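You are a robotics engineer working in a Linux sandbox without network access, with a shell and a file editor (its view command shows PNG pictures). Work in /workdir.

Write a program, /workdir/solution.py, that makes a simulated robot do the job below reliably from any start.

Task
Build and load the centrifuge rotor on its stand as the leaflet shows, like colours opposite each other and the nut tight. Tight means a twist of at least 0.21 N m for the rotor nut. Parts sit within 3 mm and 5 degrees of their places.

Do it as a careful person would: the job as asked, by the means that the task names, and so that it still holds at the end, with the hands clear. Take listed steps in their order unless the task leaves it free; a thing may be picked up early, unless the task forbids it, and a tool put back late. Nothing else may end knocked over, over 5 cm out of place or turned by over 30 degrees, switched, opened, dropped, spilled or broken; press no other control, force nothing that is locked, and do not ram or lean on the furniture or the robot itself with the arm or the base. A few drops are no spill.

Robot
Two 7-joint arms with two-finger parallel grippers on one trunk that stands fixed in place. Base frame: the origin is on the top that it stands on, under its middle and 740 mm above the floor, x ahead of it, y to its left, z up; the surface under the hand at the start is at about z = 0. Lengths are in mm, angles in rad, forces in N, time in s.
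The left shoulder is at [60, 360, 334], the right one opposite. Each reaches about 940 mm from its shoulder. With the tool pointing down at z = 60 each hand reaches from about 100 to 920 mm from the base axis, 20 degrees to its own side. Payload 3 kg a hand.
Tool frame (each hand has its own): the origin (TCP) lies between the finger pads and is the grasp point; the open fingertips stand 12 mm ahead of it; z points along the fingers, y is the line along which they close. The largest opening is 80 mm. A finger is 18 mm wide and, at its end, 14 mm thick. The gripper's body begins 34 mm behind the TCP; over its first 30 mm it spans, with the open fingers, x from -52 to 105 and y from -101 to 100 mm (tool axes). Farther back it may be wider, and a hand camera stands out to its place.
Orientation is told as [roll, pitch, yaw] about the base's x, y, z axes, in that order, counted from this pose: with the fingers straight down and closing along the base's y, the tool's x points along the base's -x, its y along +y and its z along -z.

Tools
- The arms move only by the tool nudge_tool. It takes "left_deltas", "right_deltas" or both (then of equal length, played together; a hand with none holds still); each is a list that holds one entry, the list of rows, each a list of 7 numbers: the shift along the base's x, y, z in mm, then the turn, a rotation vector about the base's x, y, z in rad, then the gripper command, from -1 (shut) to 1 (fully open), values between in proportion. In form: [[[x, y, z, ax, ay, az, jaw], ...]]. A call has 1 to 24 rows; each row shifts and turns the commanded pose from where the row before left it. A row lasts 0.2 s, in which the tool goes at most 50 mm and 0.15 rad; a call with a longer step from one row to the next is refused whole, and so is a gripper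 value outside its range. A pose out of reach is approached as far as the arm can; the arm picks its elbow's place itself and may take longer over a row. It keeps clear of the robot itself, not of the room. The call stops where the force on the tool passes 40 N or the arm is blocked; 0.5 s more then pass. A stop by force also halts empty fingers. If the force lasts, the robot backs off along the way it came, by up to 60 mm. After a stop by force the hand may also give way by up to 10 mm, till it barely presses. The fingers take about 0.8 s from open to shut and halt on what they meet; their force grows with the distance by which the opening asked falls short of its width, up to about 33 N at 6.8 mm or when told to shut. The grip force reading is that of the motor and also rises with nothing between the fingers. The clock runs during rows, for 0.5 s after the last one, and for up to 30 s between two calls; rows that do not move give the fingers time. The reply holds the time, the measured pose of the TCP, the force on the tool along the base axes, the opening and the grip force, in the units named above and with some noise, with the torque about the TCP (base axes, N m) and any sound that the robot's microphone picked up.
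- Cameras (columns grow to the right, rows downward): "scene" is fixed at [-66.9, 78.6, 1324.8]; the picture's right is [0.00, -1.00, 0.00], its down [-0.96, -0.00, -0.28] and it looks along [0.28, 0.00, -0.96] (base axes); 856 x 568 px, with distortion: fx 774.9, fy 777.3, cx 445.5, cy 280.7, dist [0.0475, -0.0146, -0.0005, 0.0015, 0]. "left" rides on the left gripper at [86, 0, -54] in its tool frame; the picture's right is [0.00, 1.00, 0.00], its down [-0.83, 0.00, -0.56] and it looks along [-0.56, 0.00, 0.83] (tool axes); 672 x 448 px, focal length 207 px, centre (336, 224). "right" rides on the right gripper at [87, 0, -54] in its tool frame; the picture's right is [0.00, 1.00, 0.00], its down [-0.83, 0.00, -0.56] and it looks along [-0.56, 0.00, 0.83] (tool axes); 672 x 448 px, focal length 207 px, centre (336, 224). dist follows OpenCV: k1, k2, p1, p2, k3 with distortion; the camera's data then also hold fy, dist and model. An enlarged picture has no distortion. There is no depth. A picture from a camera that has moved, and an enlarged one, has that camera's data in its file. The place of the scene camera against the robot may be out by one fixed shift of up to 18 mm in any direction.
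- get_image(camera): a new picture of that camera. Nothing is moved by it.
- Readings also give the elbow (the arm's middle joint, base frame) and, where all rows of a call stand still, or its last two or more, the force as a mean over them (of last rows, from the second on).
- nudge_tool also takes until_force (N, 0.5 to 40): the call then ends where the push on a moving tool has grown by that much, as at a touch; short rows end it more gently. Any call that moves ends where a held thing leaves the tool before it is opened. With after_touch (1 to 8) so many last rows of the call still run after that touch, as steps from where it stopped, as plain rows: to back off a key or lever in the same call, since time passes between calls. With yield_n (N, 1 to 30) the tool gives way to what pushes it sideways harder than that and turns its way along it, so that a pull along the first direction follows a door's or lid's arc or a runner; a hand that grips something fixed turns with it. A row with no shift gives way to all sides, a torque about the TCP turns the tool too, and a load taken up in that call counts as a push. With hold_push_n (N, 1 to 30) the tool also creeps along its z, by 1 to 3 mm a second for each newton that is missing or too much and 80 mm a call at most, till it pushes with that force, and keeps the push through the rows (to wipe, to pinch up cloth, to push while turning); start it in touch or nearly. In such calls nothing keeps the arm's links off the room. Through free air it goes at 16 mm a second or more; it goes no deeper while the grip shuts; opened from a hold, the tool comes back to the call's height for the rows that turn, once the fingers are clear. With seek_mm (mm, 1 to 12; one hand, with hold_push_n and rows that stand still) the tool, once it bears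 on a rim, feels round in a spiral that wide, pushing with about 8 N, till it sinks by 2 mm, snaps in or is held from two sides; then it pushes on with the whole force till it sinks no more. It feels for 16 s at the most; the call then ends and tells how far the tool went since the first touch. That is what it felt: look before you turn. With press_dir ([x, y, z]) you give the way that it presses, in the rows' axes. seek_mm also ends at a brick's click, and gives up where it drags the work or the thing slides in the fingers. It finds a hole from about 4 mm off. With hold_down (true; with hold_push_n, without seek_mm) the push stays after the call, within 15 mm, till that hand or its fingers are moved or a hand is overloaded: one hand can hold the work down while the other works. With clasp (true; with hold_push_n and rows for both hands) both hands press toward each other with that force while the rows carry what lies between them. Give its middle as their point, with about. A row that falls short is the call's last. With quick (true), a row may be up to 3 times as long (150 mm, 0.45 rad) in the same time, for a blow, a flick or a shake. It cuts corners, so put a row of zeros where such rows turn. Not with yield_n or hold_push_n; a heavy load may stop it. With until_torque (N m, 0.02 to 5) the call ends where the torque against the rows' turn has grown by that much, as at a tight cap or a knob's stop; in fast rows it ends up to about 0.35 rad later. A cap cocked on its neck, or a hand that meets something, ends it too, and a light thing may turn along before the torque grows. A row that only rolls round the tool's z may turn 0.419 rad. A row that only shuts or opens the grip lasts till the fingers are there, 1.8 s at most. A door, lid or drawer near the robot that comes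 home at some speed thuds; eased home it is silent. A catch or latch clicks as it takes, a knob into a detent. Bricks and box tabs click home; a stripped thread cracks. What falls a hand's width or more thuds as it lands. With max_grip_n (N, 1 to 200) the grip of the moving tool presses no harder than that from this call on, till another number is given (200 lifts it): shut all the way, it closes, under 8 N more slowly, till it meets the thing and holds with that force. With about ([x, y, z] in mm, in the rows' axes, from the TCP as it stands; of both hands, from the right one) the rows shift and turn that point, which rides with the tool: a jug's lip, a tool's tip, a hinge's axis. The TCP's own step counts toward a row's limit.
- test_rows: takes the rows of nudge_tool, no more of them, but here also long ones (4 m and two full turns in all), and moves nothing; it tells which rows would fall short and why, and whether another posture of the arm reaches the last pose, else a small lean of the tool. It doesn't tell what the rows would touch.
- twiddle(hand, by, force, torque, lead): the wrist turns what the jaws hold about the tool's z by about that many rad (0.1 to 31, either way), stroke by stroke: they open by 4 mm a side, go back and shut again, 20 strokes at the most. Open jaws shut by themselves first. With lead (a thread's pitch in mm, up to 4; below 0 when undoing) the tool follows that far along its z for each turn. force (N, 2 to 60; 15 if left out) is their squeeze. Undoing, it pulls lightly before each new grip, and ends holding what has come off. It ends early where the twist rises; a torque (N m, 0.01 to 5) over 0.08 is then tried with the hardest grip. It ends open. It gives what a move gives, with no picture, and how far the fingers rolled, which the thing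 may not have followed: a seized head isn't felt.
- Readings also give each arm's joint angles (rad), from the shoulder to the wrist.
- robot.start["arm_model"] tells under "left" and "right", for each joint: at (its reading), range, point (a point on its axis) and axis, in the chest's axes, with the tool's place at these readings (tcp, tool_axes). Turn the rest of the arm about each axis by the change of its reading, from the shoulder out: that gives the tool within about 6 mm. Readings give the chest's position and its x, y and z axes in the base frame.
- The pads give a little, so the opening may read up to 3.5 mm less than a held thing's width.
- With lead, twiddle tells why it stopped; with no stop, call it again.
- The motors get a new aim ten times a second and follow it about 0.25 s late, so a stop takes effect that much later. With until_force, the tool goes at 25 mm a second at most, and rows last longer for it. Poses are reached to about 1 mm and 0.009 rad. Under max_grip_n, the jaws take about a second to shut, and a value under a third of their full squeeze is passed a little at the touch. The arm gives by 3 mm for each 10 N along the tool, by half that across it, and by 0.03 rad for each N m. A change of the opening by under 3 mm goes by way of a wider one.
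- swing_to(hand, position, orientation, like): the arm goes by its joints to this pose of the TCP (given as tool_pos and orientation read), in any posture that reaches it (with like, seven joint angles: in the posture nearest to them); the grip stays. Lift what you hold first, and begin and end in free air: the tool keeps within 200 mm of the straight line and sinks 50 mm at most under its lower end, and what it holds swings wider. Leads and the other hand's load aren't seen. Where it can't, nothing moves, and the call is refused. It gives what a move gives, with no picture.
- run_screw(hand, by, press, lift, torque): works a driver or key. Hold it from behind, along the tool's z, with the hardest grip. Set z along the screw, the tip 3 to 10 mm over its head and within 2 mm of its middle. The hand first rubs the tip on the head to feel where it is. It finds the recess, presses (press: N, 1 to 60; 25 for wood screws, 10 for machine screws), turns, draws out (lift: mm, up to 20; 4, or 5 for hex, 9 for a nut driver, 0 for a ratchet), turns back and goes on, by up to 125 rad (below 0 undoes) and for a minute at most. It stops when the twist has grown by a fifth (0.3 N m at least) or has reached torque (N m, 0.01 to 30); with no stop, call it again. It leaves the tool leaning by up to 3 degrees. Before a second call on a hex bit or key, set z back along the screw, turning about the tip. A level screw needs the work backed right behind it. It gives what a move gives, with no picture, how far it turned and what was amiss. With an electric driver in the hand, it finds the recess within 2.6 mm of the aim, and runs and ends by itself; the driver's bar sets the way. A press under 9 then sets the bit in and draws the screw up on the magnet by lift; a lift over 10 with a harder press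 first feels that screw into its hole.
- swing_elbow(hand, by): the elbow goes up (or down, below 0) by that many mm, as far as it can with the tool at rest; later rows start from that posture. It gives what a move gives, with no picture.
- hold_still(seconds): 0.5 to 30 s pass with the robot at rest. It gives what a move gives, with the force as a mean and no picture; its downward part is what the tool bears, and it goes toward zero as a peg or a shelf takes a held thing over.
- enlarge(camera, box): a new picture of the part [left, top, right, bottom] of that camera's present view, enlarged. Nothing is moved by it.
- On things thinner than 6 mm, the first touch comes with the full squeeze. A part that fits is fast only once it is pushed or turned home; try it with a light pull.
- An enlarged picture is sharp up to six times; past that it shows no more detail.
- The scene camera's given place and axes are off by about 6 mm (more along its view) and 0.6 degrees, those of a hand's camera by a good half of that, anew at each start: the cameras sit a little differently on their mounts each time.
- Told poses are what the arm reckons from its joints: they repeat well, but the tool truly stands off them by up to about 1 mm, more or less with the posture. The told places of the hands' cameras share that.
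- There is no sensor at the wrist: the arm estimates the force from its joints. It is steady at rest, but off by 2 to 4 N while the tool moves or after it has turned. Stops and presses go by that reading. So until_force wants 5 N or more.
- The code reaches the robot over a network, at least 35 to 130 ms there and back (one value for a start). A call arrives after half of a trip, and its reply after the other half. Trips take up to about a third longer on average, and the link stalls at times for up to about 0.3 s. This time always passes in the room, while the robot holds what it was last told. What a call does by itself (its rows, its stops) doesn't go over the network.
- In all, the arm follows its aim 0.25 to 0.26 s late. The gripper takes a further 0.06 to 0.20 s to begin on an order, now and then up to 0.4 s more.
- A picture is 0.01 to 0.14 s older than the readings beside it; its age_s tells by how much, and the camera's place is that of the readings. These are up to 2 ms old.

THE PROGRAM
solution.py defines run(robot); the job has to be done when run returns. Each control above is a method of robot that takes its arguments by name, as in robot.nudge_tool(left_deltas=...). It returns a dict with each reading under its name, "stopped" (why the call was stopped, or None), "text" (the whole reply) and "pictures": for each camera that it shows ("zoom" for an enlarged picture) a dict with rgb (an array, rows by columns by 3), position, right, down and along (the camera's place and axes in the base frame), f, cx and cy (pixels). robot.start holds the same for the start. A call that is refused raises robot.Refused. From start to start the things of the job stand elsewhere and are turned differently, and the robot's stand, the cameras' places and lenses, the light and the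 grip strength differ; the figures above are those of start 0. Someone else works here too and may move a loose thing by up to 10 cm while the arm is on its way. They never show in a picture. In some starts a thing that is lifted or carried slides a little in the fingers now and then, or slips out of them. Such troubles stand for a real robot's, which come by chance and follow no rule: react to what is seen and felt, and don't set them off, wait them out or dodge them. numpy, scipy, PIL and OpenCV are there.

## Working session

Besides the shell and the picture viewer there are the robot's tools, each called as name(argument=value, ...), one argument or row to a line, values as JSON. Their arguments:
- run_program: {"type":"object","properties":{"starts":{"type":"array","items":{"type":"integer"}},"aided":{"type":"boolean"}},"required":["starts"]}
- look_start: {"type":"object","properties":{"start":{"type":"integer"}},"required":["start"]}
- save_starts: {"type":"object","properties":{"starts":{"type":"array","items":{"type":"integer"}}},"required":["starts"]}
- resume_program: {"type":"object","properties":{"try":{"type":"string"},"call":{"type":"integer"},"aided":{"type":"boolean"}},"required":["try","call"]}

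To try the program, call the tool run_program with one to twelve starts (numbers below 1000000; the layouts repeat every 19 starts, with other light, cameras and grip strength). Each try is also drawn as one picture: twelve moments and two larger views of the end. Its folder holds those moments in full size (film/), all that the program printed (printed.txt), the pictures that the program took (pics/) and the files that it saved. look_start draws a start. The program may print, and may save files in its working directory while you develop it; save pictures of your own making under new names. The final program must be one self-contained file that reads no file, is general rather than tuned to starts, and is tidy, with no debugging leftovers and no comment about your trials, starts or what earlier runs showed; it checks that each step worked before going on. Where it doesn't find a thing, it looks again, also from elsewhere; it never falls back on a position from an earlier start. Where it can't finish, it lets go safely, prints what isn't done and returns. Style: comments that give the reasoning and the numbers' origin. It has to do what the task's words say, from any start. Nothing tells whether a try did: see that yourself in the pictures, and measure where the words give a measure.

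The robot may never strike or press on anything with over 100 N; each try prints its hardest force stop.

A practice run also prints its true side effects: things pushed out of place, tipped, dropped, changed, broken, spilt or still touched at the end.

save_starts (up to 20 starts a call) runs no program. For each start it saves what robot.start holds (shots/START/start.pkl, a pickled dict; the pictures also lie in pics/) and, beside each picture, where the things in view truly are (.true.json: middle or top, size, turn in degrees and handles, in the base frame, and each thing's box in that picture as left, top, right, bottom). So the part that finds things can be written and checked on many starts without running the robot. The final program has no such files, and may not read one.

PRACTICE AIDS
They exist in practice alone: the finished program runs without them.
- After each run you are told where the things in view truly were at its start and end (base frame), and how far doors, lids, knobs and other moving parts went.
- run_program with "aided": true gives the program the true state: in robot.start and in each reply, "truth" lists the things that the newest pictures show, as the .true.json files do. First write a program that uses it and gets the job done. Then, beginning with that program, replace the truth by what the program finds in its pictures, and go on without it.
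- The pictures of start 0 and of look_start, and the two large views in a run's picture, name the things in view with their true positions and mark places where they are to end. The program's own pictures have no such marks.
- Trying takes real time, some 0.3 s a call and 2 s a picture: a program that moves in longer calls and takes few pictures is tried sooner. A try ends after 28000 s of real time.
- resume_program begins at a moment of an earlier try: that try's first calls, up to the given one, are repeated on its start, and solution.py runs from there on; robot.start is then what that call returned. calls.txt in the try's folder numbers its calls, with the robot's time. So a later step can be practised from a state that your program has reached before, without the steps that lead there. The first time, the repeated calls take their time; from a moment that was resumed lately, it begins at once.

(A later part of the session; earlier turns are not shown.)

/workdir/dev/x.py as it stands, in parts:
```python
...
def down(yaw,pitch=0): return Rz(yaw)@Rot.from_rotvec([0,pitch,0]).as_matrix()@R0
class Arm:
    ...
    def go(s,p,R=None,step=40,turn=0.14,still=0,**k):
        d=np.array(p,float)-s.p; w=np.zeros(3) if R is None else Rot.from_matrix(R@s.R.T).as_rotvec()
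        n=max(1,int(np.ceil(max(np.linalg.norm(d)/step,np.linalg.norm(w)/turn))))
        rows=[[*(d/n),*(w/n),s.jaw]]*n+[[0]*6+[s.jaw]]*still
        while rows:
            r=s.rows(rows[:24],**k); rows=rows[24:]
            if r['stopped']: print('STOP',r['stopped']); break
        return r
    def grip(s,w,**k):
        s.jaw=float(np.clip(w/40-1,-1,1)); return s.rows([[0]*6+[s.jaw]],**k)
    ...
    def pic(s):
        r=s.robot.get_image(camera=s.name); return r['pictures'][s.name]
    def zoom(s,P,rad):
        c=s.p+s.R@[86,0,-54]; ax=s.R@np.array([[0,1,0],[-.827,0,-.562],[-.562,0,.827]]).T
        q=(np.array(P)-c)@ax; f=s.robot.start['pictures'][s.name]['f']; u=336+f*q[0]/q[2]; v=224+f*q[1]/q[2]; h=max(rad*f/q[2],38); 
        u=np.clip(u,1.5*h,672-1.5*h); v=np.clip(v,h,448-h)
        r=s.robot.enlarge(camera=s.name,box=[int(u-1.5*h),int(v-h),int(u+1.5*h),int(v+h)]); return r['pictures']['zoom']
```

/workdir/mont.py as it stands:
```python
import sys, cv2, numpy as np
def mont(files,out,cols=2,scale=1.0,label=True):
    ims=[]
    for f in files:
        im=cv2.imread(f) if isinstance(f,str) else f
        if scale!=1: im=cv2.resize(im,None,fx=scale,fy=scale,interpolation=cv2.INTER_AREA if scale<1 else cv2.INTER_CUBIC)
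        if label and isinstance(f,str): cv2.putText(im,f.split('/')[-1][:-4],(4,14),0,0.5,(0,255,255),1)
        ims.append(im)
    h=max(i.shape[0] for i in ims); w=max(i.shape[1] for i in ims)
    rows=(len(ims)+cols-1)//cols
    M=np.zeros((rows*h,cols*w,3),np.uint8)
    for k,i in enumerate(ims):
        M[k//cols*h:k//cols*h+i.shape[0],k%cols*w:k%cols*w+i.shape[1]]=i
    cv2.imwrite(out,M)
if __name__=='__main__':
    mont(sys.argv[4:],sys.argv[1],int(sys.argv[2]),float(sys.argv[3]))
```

run_program(
  starts=[0],
  aided=true,
)

```text
start 0: the program ran to its end; ended at 60 s after 67 calls; force stops 0; side effects: none; picture: runs/005_start0/film.png
truly, at the start (base frame, mm): rotor yoke middle [301.0, 298.0, 14.0], turned -114.0 degrees; clamp washer middle [525.0, 400.0, 4.0], turned -90.0 degrees; rotor bucket middle [402.0, -32.0, 43.0], turned -156.0 degrees; tube adapter middle [284.0, -57.0, 23.0], turned 170.0 degrees; rotor bucket middle [436.0, -189.0, 43.0], turned 171.0 degrees; tube adapter middle [158.0, -174.0, 23.0], turned -143.0 degrees; rotor bucket middle [520.0, -190.0, 43.0], turned -103.0 degrees; tube adapter middle [492.0, 7.0, 23.0], turned -15.0 degrees; rotor bucket middle [129.0, -62.0, 43.0], turned -133.0 degrees; tube adapter middle [250.0, 15.0, 23.0], turned 54.0 degrees; purple-capped tube middle [482.0, 286.0, 64.0], turned -74.0 degrees; purple-capped tube middle [468.0, 332.0, 64.0], turned -74.0 degrees; rotor nut middle [476.0, 180.0, 8.0], turned 93.0 degrees; leaflet middle [638.0, 100.0, 133.0], turned -92.0 degrees; tube stand middle [475.0, 309.0, 33.0], turned -74.0 degrees; carton of seals middle [530.0, -295.0, 20.0], turned -90.0 degrees
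truly, at the end (base frame, mm): rotor yoke middle [301.0, 298.0, 14.0], turned -114.0 degrees; clamp washer middle [525.0, 400.0, 4.0], turned -90.0 degrees; rotor bucket middle [402.0, -32.0, 43.0], turned -156.0 degrees; tube adapter middle [284.0, -57.0, 23.0], turned 170.0 degrees; rotor bucket middle [436.0, -189.0, 43.0], turned 171.0 degrees; tube adapter middle [158.0, -174.0, 23.0], turned -143.0 degrees; rotor bucket middle [520.0, -190.0, 43.0], turned -103.0 degrees; tube adapter middle [492.0, 7.0, 23.0], turned -15.0 degrees; rotor bucket middle [129.0, -62.0, 43.0], turned -133.0 degrees; tube adapter middle [250.0, 15.0, 23.0], turned 54.0 degrees; purple-capped tube middle [468.0, 332.0, 64.0], turned -74.0 degrees; rotor nut middle [476.0, 180.0, 8.0], turned 93.0 degrees; rotor stand middle [365.0, 90.0, 73.0], turned -90.0 degrees; gripper cover middle [445.0, -415.0, 4.0], turned -90.0 degrees; gripper housing middle [310.0, -475.0, 9.0], turned -90.0 degrees; carton of seals middle [530.0, -295.0, 20.0], turned -90.0 degrees
 249.8 -248.6  330.2] [ 0.7 -1.7  0.1]
[0, 1, 0] [ 249.8 -247.6  330.2] [ 0.6 -1.9 -0.3]
[0, -1, 0] [ 250.1 -248.6  330.2] [ 0.6 -1.2  0.1]
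[0, -1, 0] [ 249.9 -249.6  330. ] [ 0.7 -1.3  0. ]
[0, -1, 0] [ 249.8 -250.7  329.8] [ 0.9 -1.3 -0.2]
[0, 0, -1] [ 249.8 -250.6  329. ] [ 0.7 -1.2  0. ]
[0, 0, -1] [ 249.9 -250.7  328. ] [ 0.7 -1.3 -0.2]
[0, 0, -1] [ 250.1 -250.7  326.8] [ 0.7 -1.5  0. ]
[0, 0, 1] [ 250.1 -250.8  327.9] [ 0.7 -1.7 -0.1]
[0, 0, 1] [ 250.  -250.7  328.6] [ 1.  -2.3 -0.7]
[0, 0, 1] [ 249.9 -250.6  329.9] [ 1.  -2.2 -0.9]
taken dict_keys(['stopped', 'text', 'taken', 'truth', 'pictures'])
 left t 35.2 [250.4 250.  329.4] [0.0, -0.002, 0.0] F [ 1.2 -1.9 -0.6] M [0.27 0.21 0.04] w 79.9 0.1
 left t 39.2 [354.7  89.2 200.1] [0.0, 0.002, -0.002] F [-0.7  1.2  1.9] M [-0.17  0.09 -0.04] w 79.9 0.1
[0.216, -0.253, 0.553, 2.697, 0.211, 0.674, 0.586] ["left joints allow a turn about the tool's z of: [4.363, -2.094]"]
 left t 41.4 [355.2  90.  200.2] [-0.001, 0.0, -0.798] F [ 2.6  0.4 -2.1] M [0.01 0.51 0.32] w 79.9 0.2
[0.33, -0.239, 0.431, 2.7, 0.162, 0.667, -0.176] ["left joints allow a turn about the tool's z of: [3.665, -2.793]"]
 left t 43.6 [355.4  90.2 200.2] [-0.002, 0.0, -1.595] F [ 2.7  3.7 -1.1] M [-0.24  0.56  0.63] w 79.9 0.0
[0.436, -0.229, 0.319, 2.7, 0.119, 0.665, -0.942] ["left joints allow a turn about the tool's z of: [2.793, -3.665]"]
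 left t 45.9 [354.5  90.2 200.1] [-0.002, 0.0, -2.405] F [ 2.4  3.6 -2.6] M [-0.15  0.52  0.72] w 79.9 0.0
[0.539, -0.225, 0.213, 2.702, 0.077, 0.661, -1.719] ["left joints allow a turn about the tool's z of: [2.094, -4.538]"]
 left t 51.4 [353.4  89.6 200.1] [0.007, -0.001, 0.961] F [2.1 2.2 1.3] M [-0.1   0.39  0.32] w 79.9 0.1
[2.255, -1.712, -1.347, 2.566, -1.456, 1.815, -3.644] ["left joints allow a turn about the tool's z of: [0.0, -5.76]"]
 left t 52.2 [352.7  89.2 200.3] [0.007, -0.003, 0.963] F [2.1 1.1 0.2] M [-0.01  0.39  0.26] w 79.9 0.0
[2.26, -1.723, -1.346, 2.566, -1.459, 1.826, -3.637] ["left joints allow a turn about the tool's z of: [0.0, -5.76]"]
 left t 53.0 [352.9  89.1 201.2] [0.007, -0.004, 0.953] F [2.3 1.2 1. ] M [0.09 0.45 0.3 ] w 79.9 0.0
[2.262, -1.721, -1.342, 2.566, -1.457, 1.827, -3.648] ["left joints allow a turn about the tool's z of: [0.0, -5.76]"]
 left t 53.8 [351.7  88.  201.1] [0.007, -0.004, 0.953] F [1.9 2.3 0.1] M [0.01 0.39 0.41] w 79.9 0.1
[2.265, -1.719, -1.344, 2.566, -1.456, 1.826, -3.643] ["left joints allow a turn about the tool's z of: [0.0, -5.76]"]
```

```bash
cd /workdir; sed -n 1,32p runs/005_start0/printed.txt; ls runs/005_start0/pics | grep png | tr '\n' ' '; grep -l "rotor stand" runs/005_start0/pics/* shots/*/pics/*.json | head; cd runs/005_start0/pics; python3 /workdir/mont.py /workdir/v/a.jpg 2 1 $(ls *.png | grep -v 000_ | head -8)
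```

```text
 right t 2.6 [ 249.8 -250.8  329.6] [0.0, 0.0, 0.0] F [ 0.8 -0.2  0.2] M [ 0.13  0.14 -0.11] w 79.9 0.1
[0.3, 0, 0] [ 250.1 -250.6  329.8] [ 0.6 -0.3  0.1]
[0.3, 0, 0] [ 250.1 -250.6  329.8] [ 0.5 -0.4  0. ]
[0.3, 0, 0] [ 250.1 -250.6  329.8] [ 0.5 -0.5  0. ]
[0.3, 0, 0] [ 251.2 -250.7  329.8] [-0.1 -0.6 -0.4]
[0.3, 0, 0] [ 250.9 -250.6  329.7] [ 0.  -0.7 -0.3]
[0.3, 0, 0] [ 250.9 -250.7  329.7] [ 0.  -0.6 -0.3]
[0.3, 0, 0] [ 252.  -250.8  329.7] [ 0.  -0.4 -0.3]
[0.3, 0, 0] [ 251.9 -250.8  329.7] [-0.1 -0.4 -0.1]
[-0.3, 0, 0] [ 251.9 -250.8  329.7] [-0.2 -0.3 -0.2]
[-0.3, 0, 0] [ 251.9 -250.8  329.7] [-0.2 -0.3 -0.1]
[-0.3, 0, 0] [ 250.9 -250.9  329.5] [ 0.  -0.1 -0.1]
[-0.3, 0, 0] [ 250.9 -250.9  329.5] [ 0.  -0.3 -0.1]
[-0.3, 0, 0] [ 250.9 -250.9  329.6] [ 0.  -0.2  0. ]
[-0.3, 0, 0] [ 250.9 -250.9  329.5] [ 0.  -0.3  0. ]
[-0.3, 0, 0] [ 250.  -250.8  329.5] [-0.1 -0.4  0. ]
[-0.3, 0, 0] [ 250.  -250.8  329.5] [-0.1 -0.5  0. ]
[0, 0.5, 0] [ 250.  -250.8  329.5] [-0.1 -0.5  0. ]
[0, 0.5, 0] [ 249.7 -249.4  329.6] [-0.5 -1.  -0.3]
[0, 0.5, 0] [ 249.7 -249.5  329.6] [-0.5 -1.  -0.3]
[0, 0.5, 0] [ 250.  -248.6  329.5] [-0.7 -0.9 -0.6]
[0, 0.5, 0] [ 250.  -248.7  329.5] [-0.7 -1.  -0.5]
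[0, 0.5, 0] [ 250.  -247.7  330.4] [-0.6 -1.2 -0.3]
[0, -0.5, 0] [ 250.  -247.8  330.4] [-0.5 -1.1 -0.4]
[0, -0.5, 0] [ 250.  -248.9  330.4] [-0.1 -0.9 -0.5]
[0, -0.5, 0] [ 250.  -248.8  330.4] [-0.2 -0.7 -0.6]
[0, -0.5, 0] [ 250.  -249.7  330.5] [ 0.  -1.  -0.3]
[0, -0.5, 0] [ 250.  -249.6  330.5] [ 0.1 -1.  -0.3]
[0, -0.5, 0] [ 250.  -250.8  330.4] [ 0.4 -1.  -0.2]
[0, 1, 0] [ 250.1 -249.9  330.3] [ 0.8 -1.4 -0.1]
[0, 1, 0] [ 249.8 -248.6  330.2] [ 0.7 -1.7  0.1]
[0, 1, 0] [ 249.8 -247.6  330.2] [ 0.6 -1.9 -0.3]
000_left.png 000_right.png 000_scene.png 048_right.png 050_left.png 054_zoom.png 056_zoom.png 059_zoom.png 060_zoom.png 062_zoom.png 065_zoom.png 067_zoom.png 069_zoom.png 071_zoom.png 072_zoom.png 076_left.png 077_scene.png 
```

View /workdir/v/a.jpg

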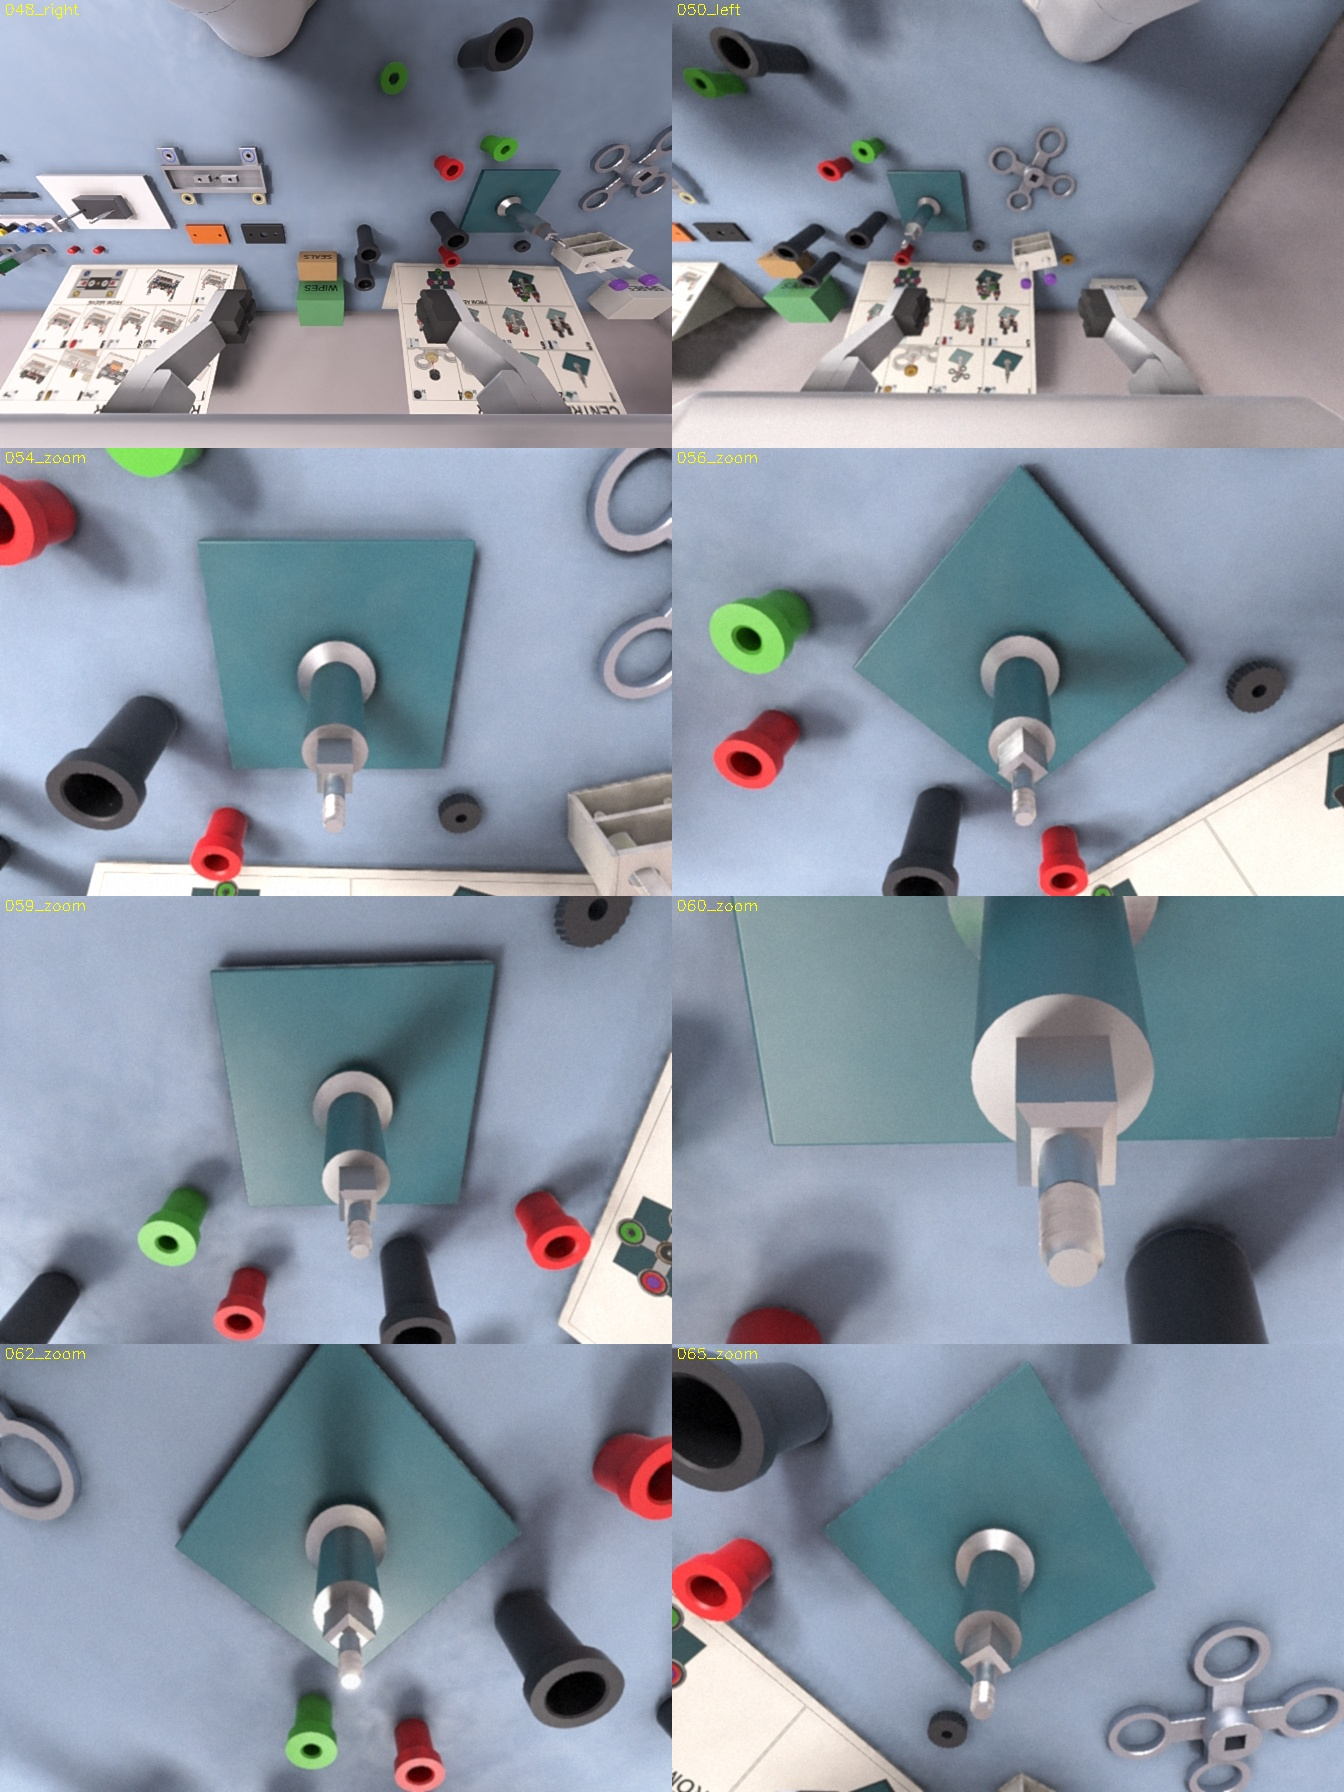

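```bash
cd /workdir/runs/005_start0; python3 /workdir/mont.py /workdir/v/a.jpg 2 1 pics/076_left.png pics/077_scene.png; ls film; python3 -c "
import cv2; print(cv2.imread('film.png').shape, cv2.imread('film/00_0s.png').shape)"
```

```text
00_0s.png
01_6s.png
02_11s.png
03_16s.png
04_21s.png
05_27s.png
06_37s.png
07_44s.png
08_51s.png
09_60s.png
10_60s.png
11_60s.png
(1000, 1280, 3) (400, 640, 3)
```

View /workdir/runs/005_start0/film.png

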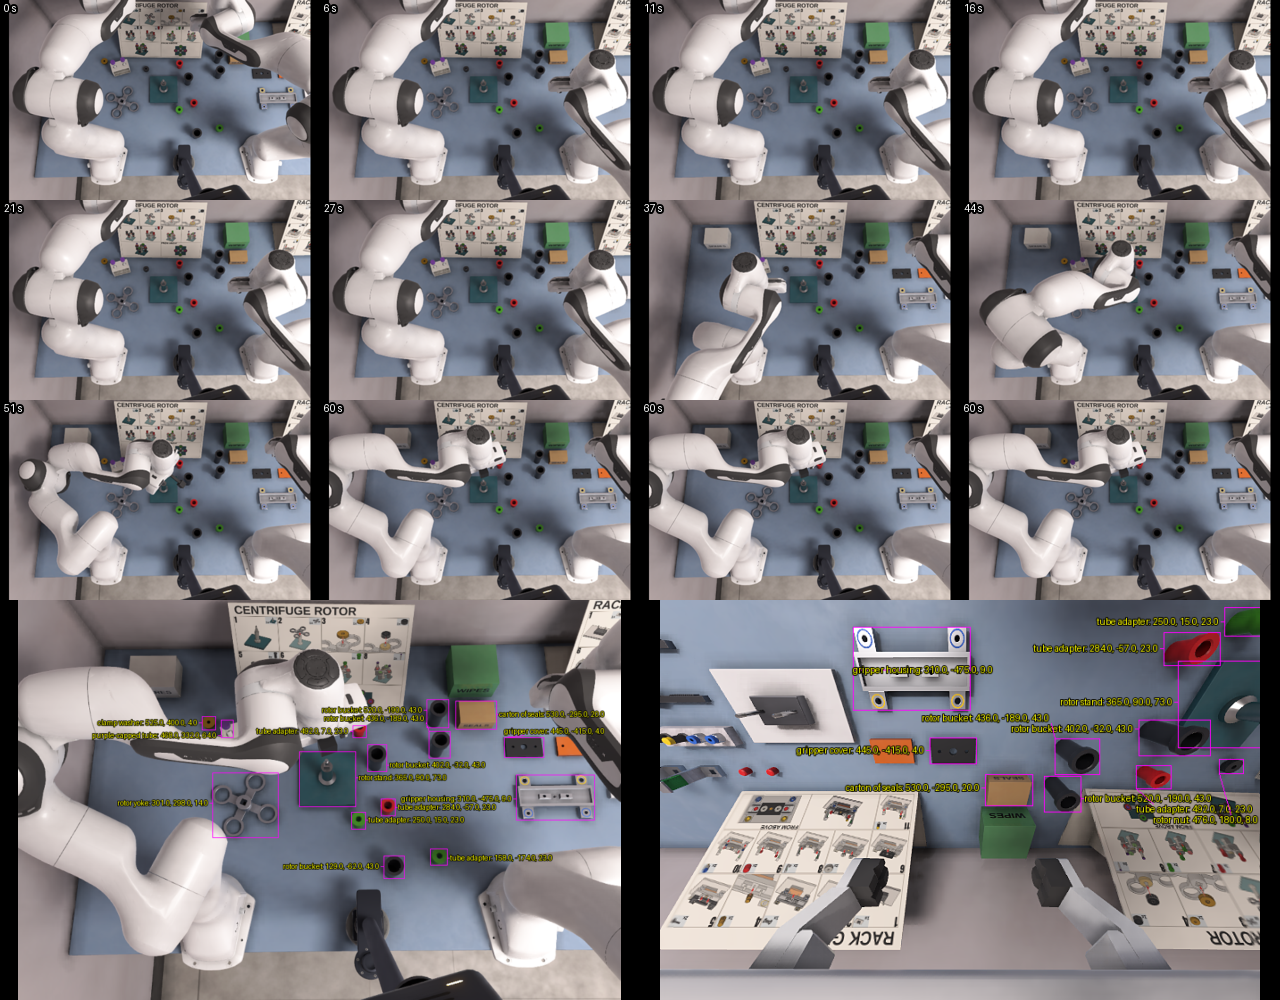

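```bash
cd /workdir; python3 - <<'EOF'
import re
s=open('dev/x.py').read()
s=s.replace("    def grip(s,w,**k):","""    def to(s,p,yaw,pitch=0,**k):
        y0=getattr(s,'yaw',0)
        n=int(abs(yaw-y0)/2)+1; p0=s.p.copy()
        for i in range(1,n+1): r=s.go(p0+(np.array(p)-p0)*i/n,down(y0+(yaw-y0)*i/n,pitch),**k)
        s.yaw=yaw; return r
    def grip(s,w,**k):""")
open('dev/x.py','w').write(s)
EOF
cat > solution.py <<'EOF'
import sys; sys.path.insert(0,'/workdir/dev')
from x import *
def run(robot):
    L=Arm(robot,'left'); R=Arm(robot,'right')
    R.to([400,-400,330],0)
    P={}
    def shots(A,name,c,z,rad,views):
        P[name]=[]
        for yaw,h in views:
            A.to([c[0],c[1],h],yaw,still=2); P[name].append(A.zoom([c[0],c[1],z],rad))
    L.to([365,90,330],0)
    shots(L,'stand',[365,90],50,110,[(0,200),(-0.8,200),(-1.6,200),(-2.4,200),(-3.1,200),(0,200),(0.8,200),(1.2,200)])
    shots(L,'tip',[365,90],120,32,[(1.2,180),(0,180),(-1.6,180),(-2.4,180)])
    L.to([301,298,200],-2.4)
    shots(L,'yoke',[301,298],14,100,[(-1.6,130),(-0.8,130),(0,130)])
    shots(L,'hub',[301,298],14,32,[(0,70),(-0.8,70)])
    L.to([400,250,200],0)
    shots(L,'tubes',[475,309],80,60,[(0,170),(0.8,170)])
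    L.to([476,180,200],0)
    shots(L,'nut',[476,180],10,22,[(0,130),(0.7,130)])
    L.to([500,180,200],0)
    shots(L,'washer',[525,400],5,22,[(0,170),(-1,170)])
    L.to([400,300,330],0)
    R.to([402,-32,250],0)
    shots(R,'bucket',[402,-32],50,55,[(0,170),(1.4,150)])
    R.to([300,-60,200],1.4)
    shots(R,'red',[284,-57],25,32,[(1.4,100),(0,100)])
    R.to([260,-57,150],0)
    shots(R,'green',[158,-174],25,32,[(0.8,110),(2.0,110)])
    R.to([250,-120,250],3.1); P['pole']=[R.pic()]; print(R.q)
    R.to([200,-200,150],2.4); P['pole'].append(R.pic()); print(R.q)
    R.to([200,-200,330],2.4); P['pole'].append(R.pic()); print(R.q)
    r=robot.test_rows(right_deltas=[[[-200,200,-200,0,0,0,1]]]); print(r)
    r=robot.test_rows(right_deltas=[[[-100,200,-300,0,0,0.7,1]]]); print(r['text'])
    pickle.dump(P,open('/workdir/dev/geo.pkl','wb'))
EOF
```

```text
(no output)
```

run_program(
  starts=[0],
  aided=true,
)

```text
start 0: the program ran to its end; ended at 89 s after 77 calls; force stops 0; side effects: none; picture: runs/006_start0/film.png
truly, at the start (base frame, mm): rotor yoke middle [301.0, 298.0, 14.0], turned -114.0 degrees; clamp washer middle [525.0, 400.0, 4.0], turned -90.0 degrees; rotor bucket middle [402.0, -32.0, 43.0], turned -156.0 degrees; tube adapter middle [284.0, -57.0, 23.0], turned 170.0 degrees; rotor bucket middle [436.0, -189.0, 43.0], turned 171.0 degrees; tube adapter middle [158.0, -174.0, 23.0], turned -143.0 degrees; rotor bucket middle [520.0, -190.0, 43.0], turned -103.0 degrees; tube adapter middle [492.0, 7.0, 23.0], turned -15.0 degrees; rotor bucket middle [129.0, -62.0, 43.0], turned -133.0 degrees; tube adapter middle [250.0, 15.0, 23.0], turned 54.0 degrees; purple-capped tube middle [482.0, 286.0, 64.0], turned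 -74.0 degrees; purple-capped tube middle [468.0, 332.0, 64.0], turned -74.0 degrees; rotor nut middle [476.0, 180.0, 8.0], turned 93.0 degrees; leaflet middle [638.0, 100.0, 133.0], turned -92.0 degrees; tube stand middle [475.0, 309.0, 33.0], turned -74.0 degrees; carton of seals middle [530.0, -295.0, 20.0], turned -90.0 degrees
truly, at the end (base frame, mm): rotor yoke middle [301.0, 298.0, 14.0], turned -114.0 degrees; clamp washer middle [525.0, 400.0, 4.0], turned -90.0 degrees; rotor bucket middle [402.0, -32.0, 43.0], turned -156.0 degrees; tube adapter middle [284.0, -57.0, 23.0], turned 170.0 degrees; rotor bucket middle [436.0, -189.0, 43.0], turned 171.0 degrees; tube adapter middle [158.0, -174.0, 23.0], turned -143.0 degrees; rotor bucket middle [520.0, -190.0, 43.0], turned -103.0 degrees; tube adapter middle [492.0, 7.0, 23.0], turned -15.0 degrees; rotor bucket middle [129.0, -62.0, 43.0], turned -133.0 degrees; tube adapter middle [250.0, 15.0, 23.0], turned 54.0 degrees; purple-capped tube middle [482.0, 286.0, 64.0], turned -74.0 degrees; purple-capped tube middle [468.0, 332.0, 64.0], turned -74.0 degrees; rotor nut middle [476.0, 180.0, 8.0], turned 93.0 degrees; tube stand middle [475.0, 309.0, 33.0], turned -74.0 degrees; rotor stand middle [365.0, 90.0, 73.0], turned -90.0 degrees; leaflet middle [638.0, 100.0, 133.0], turned -92.0 degrees
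er arm; short by 88.0 mm and 0.0 rad; no clear posture reaches the last pose from here)', 'truth': [{'name': 'rotor yoke', 'centre': [301.0, 298.0, 14.0], 'size': [176.0, 176.0, 28.0], 'yaw': -114.0, 'tilt': 0, 'foot_top_z': [0.0, 28.0]}, {'name': 'clamp washer', 'centre': [525.0, 400.0, 4.0], 'size': [34.0, 34.0, 8.0], 'yaw': -90.0, 'tilt': 0, 'foot_top_z': [0.0, 8.0]}, {'name': 'rotor bucket', 'centre': [402.0, -32.0, 43.0], 'size': [45.0, 45.0, 85.0], 'yaw': -156.0, 'tilt': 0, 'foot_top_z': [0.0, 85.0]}, {'name': 'tube adapter', 'centre': [284.0, -57.0, 23.0], 'size': [35.0, 35.0, 46.0], 'yaw': 170.0, 'tilt': 0, 'foot_top_z': [0.0, 46.0]}, {'name': 'rotor bucket', 'centre': [436.0, -189.0, 43.0], 'size': [45.0, 45.0, 85.0], 'yaw': 171.0, 'tilt': 0, 'foot_top_z': [0.0, 85.0]}, {'name': 'tube adapter', 'centre': [158.0, -174.0, 23.0], 'size': [35.0, 35.0, 46.0], 'yaw': -143.0, 'tilt': 0, 'foot_top_z': [0.0, 46.0]}, {'name': 'rotor bucket', 'centre': [520.0, -190.0, 43.0], 'size': [45.0, 45.0, 85.0], 'yaw': -103.0, 'tilt': 0, 'foot_top_z': [0.0, 85.0]}, {'name': 'tube adapter', 'centre': [492.0, 7.0, 23.0], 'size': [35.0, 35.0, 46.0], 'yaw': -15.0, 'tilt': 0, 'foot_top_z': [0.0, 46.0]}, {'name': 'rotor bucket', 'centre': [129.0, -62.0, 43.0], 'size': [45.0, 45.0, 85.0], 'yaw': -133.0, 'tilt': 0, 'foot_top_z': [0.0, 85.0]}, {'name': 'tube adapter', 'centre': [250.0, 15.0, 23.0], 'size': [35.0, 35.0, 46.0], 'yaw': 54.0, 'tilt': 0, 'foot_top_z': [0.0, 46.0]}, {'name': 'purple-capped tube', 'centre': [482.0, 286.0, 64.0], 'size': [22.0, 22.0, 120.0], 'yaw': -74.0, 'tilt': 0, 'foot_top_z': [4.0, 124.0]}, {'name': 'purple-capped tube', 'centre': [468.0, 332.0, 64.0], 'size': [22.0, 22.0, 120.0], 'yaw': -74.0, 'tilt': 0, 'foot_top_z': [4.0, 124.0]}, {'name': 'rotor nut', 'centre':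 [476.0, 180.0, 8.0], 'size': [30.0, 30.0, 16.0], 'yaw': 93.0, 'tilt': 0, 'foot_top_z': [0.0, 16.0]}, {'name': 'tube stand', 'centre': [475.0, 309.0, 33.0], 'size': [88.0, 48.0, 65.0], 'yaw': -74.0, 'tilt': 0, 'foot_top_z': [0.0, 65.0]}, {'name': 'rotor stand', 'centre': [365.0, 90.0, 73.0], 'size': [140.0, 140.0, 146.0], 'yaw': -90.0, 'tilt': 0, 'foot_top_z': [0.0, 146.0]}, {'name': 'leaflet', 'centre': [638.0, 100.0, 133.0], 'size': [420.0, 193.0, 265.0], 'yaw': -92.0, 'tilt': 0, 'foot_top_z': [0.0, 265.0]}], 'pictures': {}}
right hand would fall short: row 1 (row 1: the arm would meet the robot's body; short by 111.0 mm and 0.209 rad; another posture of the arm reaches the last pose)
```

```bash
cd /workdir; cut -c1-400 runs/006_start0/printed.txt; python3 -c "
import pickle,cv2
from mont import mont
P=pickle.load(open('dev/geo.pkl','rb'))
g=lambda k,i: P[k][i]['rgb'][:,:,::-1].copy()
mont([g('pole',0),g('pole',1),g('pole',2),g('hub',0),g('yoke',2),g('tubes',1),g('bucket',1),g('red',0),g('washer',0)],'v/a.jpg',3,0.85)
"
```

```text
[-0.112, -1.185, 1.025, 2.84, 0.953, 1.354, -2.95]
[-0.122, -1.723, 1.309, 3.033, 1.326, 1.752, -2.677]
[-0.049, -1.539, 0.644, 2.899, 0.656, 1.728, -2.3]
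{'stopped': None, 'text': 'right hand would fall short: row 1 (row 1: the arm would meet the other arm; short by 88.0 mm and 0.0 rad; no clear posture reaches the last pose from here)', 'right hand would fall short': 'row 1 (row 1: the arm would meet the other arm; short by 88.0 mm and 0.0 rad; no clear posture reaches the last pose from here)', 'truth': [{'name': 'rotor yoke', 'centre': [301.0, 2
right hand would fall short: row 1 (row 1: the arm would meet the robot's body; short by 111.0 mm and 0.209 rad; another posture of the arm reaches the last pose)
```

View /workdir/v/a.jpg

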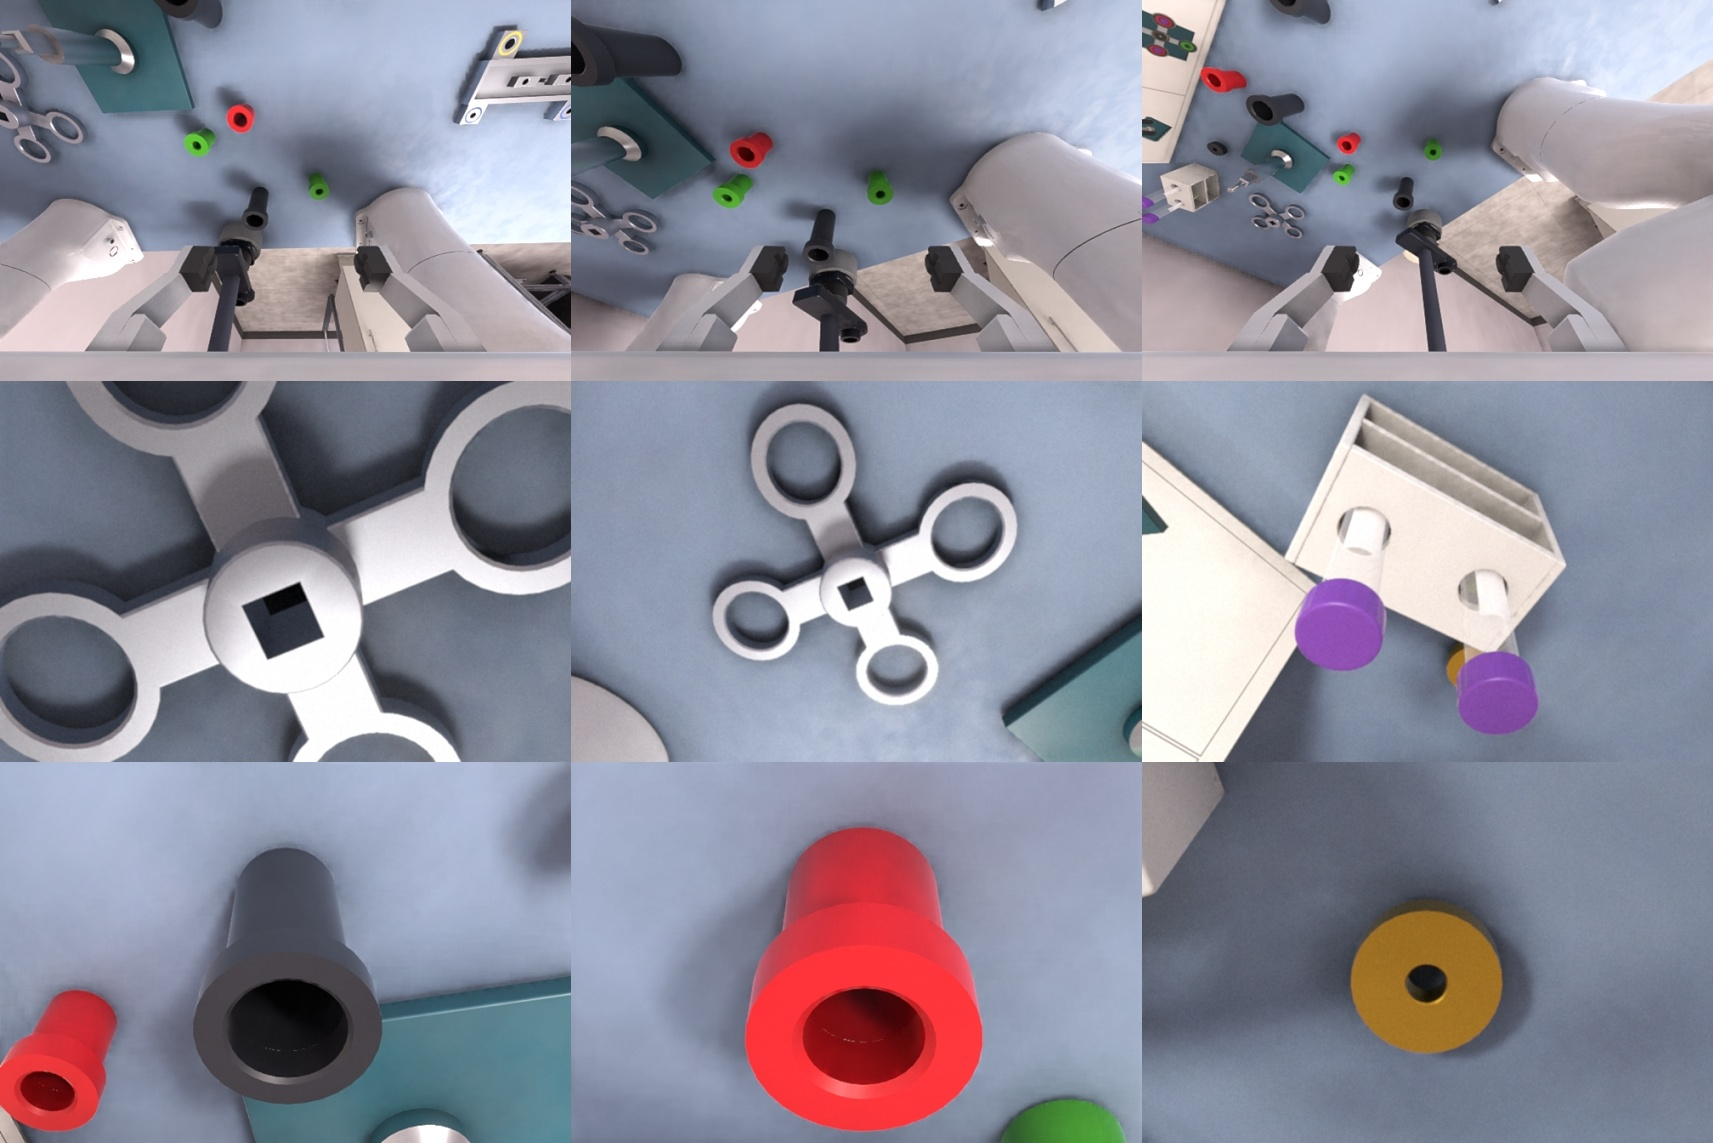

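```bash
cd /workdir; cat > dev/vis.py <<'EOF'
import cv2
import numpy as np
from scipy.optimize import least_squares
from scipy.spatial.transform import Rotation

UP = np.array([0.0, 0.0, 1.0])


def turn(vector):
    return Rotation.from_rotvec(vector).as_matrix()


def unit(v):
    return v / np.maximum(np.linalg.norm(v, axis=-1, keepdims=True), 1e-9)


class View:
    def __init__(self, picture, mount=np.zeros(6)):
        axes = np.column_stack([picture["right"], picture["down"], picture["along"]])
        self.told = np.array(picture["position"], float), Rotation.from_matrix(axes).as_matrix()
        self.f = picture["f"]
        self.centre = np.array([picture["cx"], picture["cy"]]) - 0.5
        self.rgb = np.asarray(picture["rgb"], np.float32)
        self.size = np.array(self.rgb.shape[1::-1])
        self._tone = {}
        self.remount(mount)

    def remount(self, mount):
        position, axes = self.told
        self.eye, self.axes = position + axes @ mount[:3], axes @ turn(mount[3:])

    def project(self, points):
        q = (points - self.eye) @ self.axes
        return self.centre + self.f * q[..., :2] / np.maximum(q[..., 2:], 1e-3)

    def at_height(self, pixels, z):
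        q = (np.asarray(pixels, float) - self.centre) / self.f
        ray = np.concatenate([q, np.ones_like(q[..., :1])], -1) @ self.axes.T
        return self.eye + ray * (z - self.eye[2]) / ray[..., 2:]

    def scale(self, point):
        return self.f / ((point - self.eye) @ self.axes[:, 2])

    def shows(self, pixels, margin=2):
        return np.all((pixels >= margin) & (pixels <= self.size - 1 - margin), -1)

    def tone(self, blur):
        if blur not in self._tone:
            self._tone[blur] = cv2.GaussianBlur(np.log(self.rgb + 25), (0, 0), blur)
        return self._tone[blur]


def sample(image, pixels):
    flat = pixels.reshape(-1, 2).astype(np.float32)
    n = len(flat)
    flat = np.concatenate([flat, np.zeros((-n % 1024, 2), np.float32)]).reshape(-1, 1024, 2)
    out = cv2.remap(image, flat, None, cv2.INTER_LINEAR, borderMode=cv2.BORDER_REPLICATE)
    return out.reshape(flat.shape[0] * 1024, -1)[:n].reshape(*pixels.shape[:-1], -1)


def segment(a, b, pitch):
    a, b = np.array(a, float), np.array(b, float)
    n = max(2, int(np.linalg.norm(b - a) / pitch))
    return a + np.outer((np.arange(n) + 0.5) / n, b - a), np.tile(unit(b - a), (n, 1))


class Lathe:
    def __init__(self, profile, at=(0, 0), smooth=()):
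        self.profile, self.at, self.smooth = np.array(profile, float), np.array([*at, 0.0]), smooth
        self.low = self.profile[:, 1].min() - 1
        outline = np.vstack([self.profile, self.profile[::-1] * [-1, 1]]) if self.profile[0, 0] == 0 else self.profile
        cells = np.round((outline - [0, self.low]) * 8).astype(np.int32)
        section = np.zeros(cells.max(0)[::-1] + 8, np.uint8)
        cv2.fillPoly(section, [cells], 1)
        self.section = cv2.erode(section, np.ones((5, 5), np.uint8)) > 0

    def holds(self, points):
        p = points - self.at
        col = np.minimum((np.hypot(p[..., 0], p[..., 1]) * 8).astype(int), self.section.shape[1] - 1)
        row = np.clip(((p[..., 2] - self.low) * 8).astype(int), 0, self.section.shape[0] - 1)
        return self.section[row, col]

    def edges(self, eye, pitch):
        for i, (r, z) in enumerate(self.profile):
            if r > 0 and i not in self.smooth:
                a = np.linspace(0, 2 * np.pi, max(12, int(2 * np.pi * r / pitch)), endpoint=False)
                c, s = np.cos(a), np.sin(a)
                yield self.at + np.column_stack([r * c, r * s, z + 0 * a]), np.column_stack([-s, c, 0 * a])
        e = eye - self.at
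        for (r0, z0), (r1, z1) in zip(self.profile, self.profile[1:]):
            if z1 - z0 > 2:
                cosine = (r0 + (r1 - r0) * (e[2] - z0) / (z1 - z0)) / np.hypot(e[0], e[1])
                if abs(cosine) < 1:
                    for a in np.arctan2(e[1], e[0]) + np.array([1, -1]) * np.arccos(cosine):
                        d = np.array([np.cos(a), np.sin(a), 0])
                        yield segment(self.at + r0 * d + z0 * UP, self.at + r1 * d + z1 * UP, pitch)


class Block:
    def __init__(self, low, high, hollow=False):
        self.low, self.high, self.hollow = np.array(low, float), np.array(high, float), hollow

    def holds(self, points):
        pad = -0.25 if self.hollow else 0.25
        return np.all((points > self.low + pad) & (points < self.high - pad), -1)

    def edges(self, eye, pitch):
        (x0, y0, z0), (x1, y1, z1) = self.low, self.high
        corners = [(x0, y0), (x1, y0), (x1, y1), (x0, y1)]
        for a, b in zip(corners, corners[1:] + corners[:1]):
            yield segment((*a, z1), (*b, z1), pitch)
            if not self.hollow:
                yield segment((*a, z0), (*b, z0), pitch)
                yield segment((*a, z0), (*a, z1), pitch)


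class Body:
    def __init__(self, solids, position=(0, 0, 0), axes=np.eye(3)):
        self.solids, self.position, self.axes = solids, np.array(position, float), np.array(axes, float)

    def holds(self, points):
        p = (points - self.position) @ self.axes
        inside = np.zeros(p.shape[:-1], bool)
        for solid in self.solids:
            if getattr(solid, "hollow", False):
                inside &= ~solid.holds(p)
            else:
                inside |= solid.holds(p)
        return inside

    def outline(self, view, others=(), pitch=1.5):
        eye = (view.eye - self.position) @ self.axes
        parts = [e for solid in self.solids for e in solid.edges(eye, pitch)]
        points, tangents = (np.vstack(c) for c in zip(*parts))
        world = self.position + points @ self.axes.T
        keep = view.shows(view.project(world))
        points, tangents, world = points[keep], tangents[keep], world[keep]
        steps = np.concatenate([np.arange(0.4, 6, 0.8), np.arange(6, 170, 2.5)])
        rays = world[:, None] + unit(view.eye - world)[:, None] * steps[:, None]
        hidden = np.any([b.holds(rays).any(1) for b in (self, *others)], 0)
        return points[~hidden], tangents[~hidden]


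def normals(view, points, tangents):
    pixels = view.project(points)
    along = unit(view.project(points + 0.1 * tangents) - pixels)
    return pixels, along[..., ::-1] * [-1, 1]


def snap(view, pixels, normal, reach, blur=1.0):
    t = np.arange(-int(2 * reach) - 3, int(2 * reach) + 4) * 0.5
    line = pixels[:, None] + normal[:, None] * t[:, None]
    side = normal[:, None, ::-1] * [-1.5, 1.5]
    tone = sum(sample(view.tone(blur), line + k * side) for k in (-1, 0, 1)) / 3
    slope = np.linalg.norm(tone[:, 2:] - tone[:, :-2], axis=-1)
    t = t[2:-2]
    a, b, c = slope[:, :-2], slope[:, 1:-1], slope[:, 2:]
    merit = np.where((b > a) & (b >= c), np.sqrt(b) * np.exp(-0.7 * (t / reach) ** 2), 0)
    i, k = np.arange(len(pixels)), merit.argmax(1)
    a, b, c = a[i, k], b[i, k], c[i, k]
    shift = t[k] + 0.25 * (a - c) / np.minimum(a - 2 * b + c, -1e-9)
    found = merit[i, k] > 0
    return pixels + normal * np.where(found, shift, 0)[:, None], np.where(found, b, 0)


def draw(view, bodies, others=()):
    im = np.clip(view.rgb[:, :, ::-1], 0, 255).astype(np.uint8).copy()
    for b in bodies:
        p, _ = b.outline(view, [o for o in [*bodies, *others] if o is not b])
        for u in view.project(b.position + p @ b.axes.T):
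            cv2.circle(im, tuple(int(x) for x in np.round(u * 16)), 12, (0, 255, 255), -1, cv2.LINE_AA, 4)
    return im
EOF
cat > dev/geo1.py <<'EOF'
import sys,pickle; sys.path[:0]=['/workdir','/workdir/dev']
from vis import *
from mont import mont
P=pickle.load(open('/workdir/dev/geo.pkl','rb'))
V=[View(p) for p in P['stand']+P['tip']]
# plate only, mount + pose + dims
def plate(h,z):
    c=[(-h,-h),(h,-h),(h,h),(-h,h)]
    return [np.vstack(k) for k in zip(*[segment((*a,z),(*b,z),3) for a,b in zip(c,c[1:]+c[:1])])]
def circ(r,z,n=60):
    a=np.linspace(0,2*np.pi,n,endpoint=False); return np.column_stack([r*np.cos(a),r*np.sin(a),z+0*a]),np.column_stack([-np.sin(a),np.cos(a),0*a])
def model(x):
    m=[plate(x[9],x[10]),circ(x[11],x[12]),circ(x[13],x[14])]
    p,t=(np.vstack(k) for k in zip(*m)); R=turn([0,0,x[8]])
    return p@R.T+[x[6],x[7],0],t@R.T
x=np.array([0,0,0,0,0,0,365,90,0,70,10,14,100,22,18.])
for reach in [12,8,6,4,3,2,2]:
    obs=[]
    for v in V[:8]:
        v.remount(x[:6]); p,t=model(x); u,n=normals(v,p,t); q,s=snap(v,u,n,reach); obs.append((v,q,n,(s>0.015)&v.shows(u)))
    n0=len(model(x)[0])
    def res(y):
        p,t=model(np.r_[y[:9],70,y[10:]]); o=[]
        for v,q,n,k in obs:
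            v.remount(y[:6]); o.append(((v.project(p)-q)*n).sum(1)[k])
        return np.concatenate(o+[[(y[10]-10)*3,y[9]-70]])
    r=least_squares(res,x,loss='cauchy',f_scale=reach/4,x_scale=[1,1,1,.01,.01,.01,1,1,.01]+[1]*6); x=r.x
    print(reach,x.round(3).tolist(),np.median(abs(r.fun)))
np.save('/workdir/dev/mountL0.npy',x[:6])
S=Body([Block([-70,-70,0],[70,70,x[10]]),Lathe([(0,10),(x[13],10),(x[13],x[14]),(14,26),(14,x[12]),(0,x[12])]),Block([-7,-7,100],[7,7,120]),Lathe([(0,120),(4,120),(4,144.5),(2.8,146),(0,146)])],[x[6],x[7],0],turn([0,0,x[8]]))
for v in V: v.remount(x[:6])
mont([draw(V[i],[S]) for i in (0,3,9,11)],'/workdir/v/a.jpg',2,1.2)
EOF
python3 dev/geo1.py
```

```text
12 [49.434, 24.546, 13.561, 0.048, -0.368, 0.56, 365.812, 89.987, -0.667, 70.0, 9.99, 11.952, 109.599, 19.808, 28.225] 1.6652666329015082
8 [35.961, 12.125, 6.01, 0.035, -0.239, 0.353, 365.816, 90.02, -0.421, 70.0, 10.041, 12.916, 105.779, 21.076, 28.529] 1.0286998802317597
6 [28.813, 8.591, 3.157, 0.032, -0.184, 0.269, 365.727, 89.981, -0.322, 70.0, 10.012, 13.17, 105.098, 21.395, 28.023] 0.7695217504407439
4 [13.314, 6.736, 0.95, 0.037, -0.079, 0.107, 365.604, 89.931, -0.131, 70.0, 10.004, 13.127, 106.519, 21.355, 28.403] 0.5974976631154838
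3 [5.233, 6.378, 0.602, 0.038, -0.024, 0.023, 365.559, 89.893, -0.03, 70.0, 9.997, 13.108, 106.85, 21.338, 28.445] 0.5479071020217869
2 [3.738, 6.271, 0.652, 0.038, -0.014, 0.006, 365.546, 89.874, -0.01, 70.0, 9.997, 13.117, 106.816, 21.327, 28.302] 0.4791988930840526
2 [3.206, 5.99, 0.629, 0.038, -0.011, -0.0, 365.537, 89.873, -0.003, 70.0, 9.996, 13.132, 106.581, 21.333, 28.141] 0.47956022601702863
```

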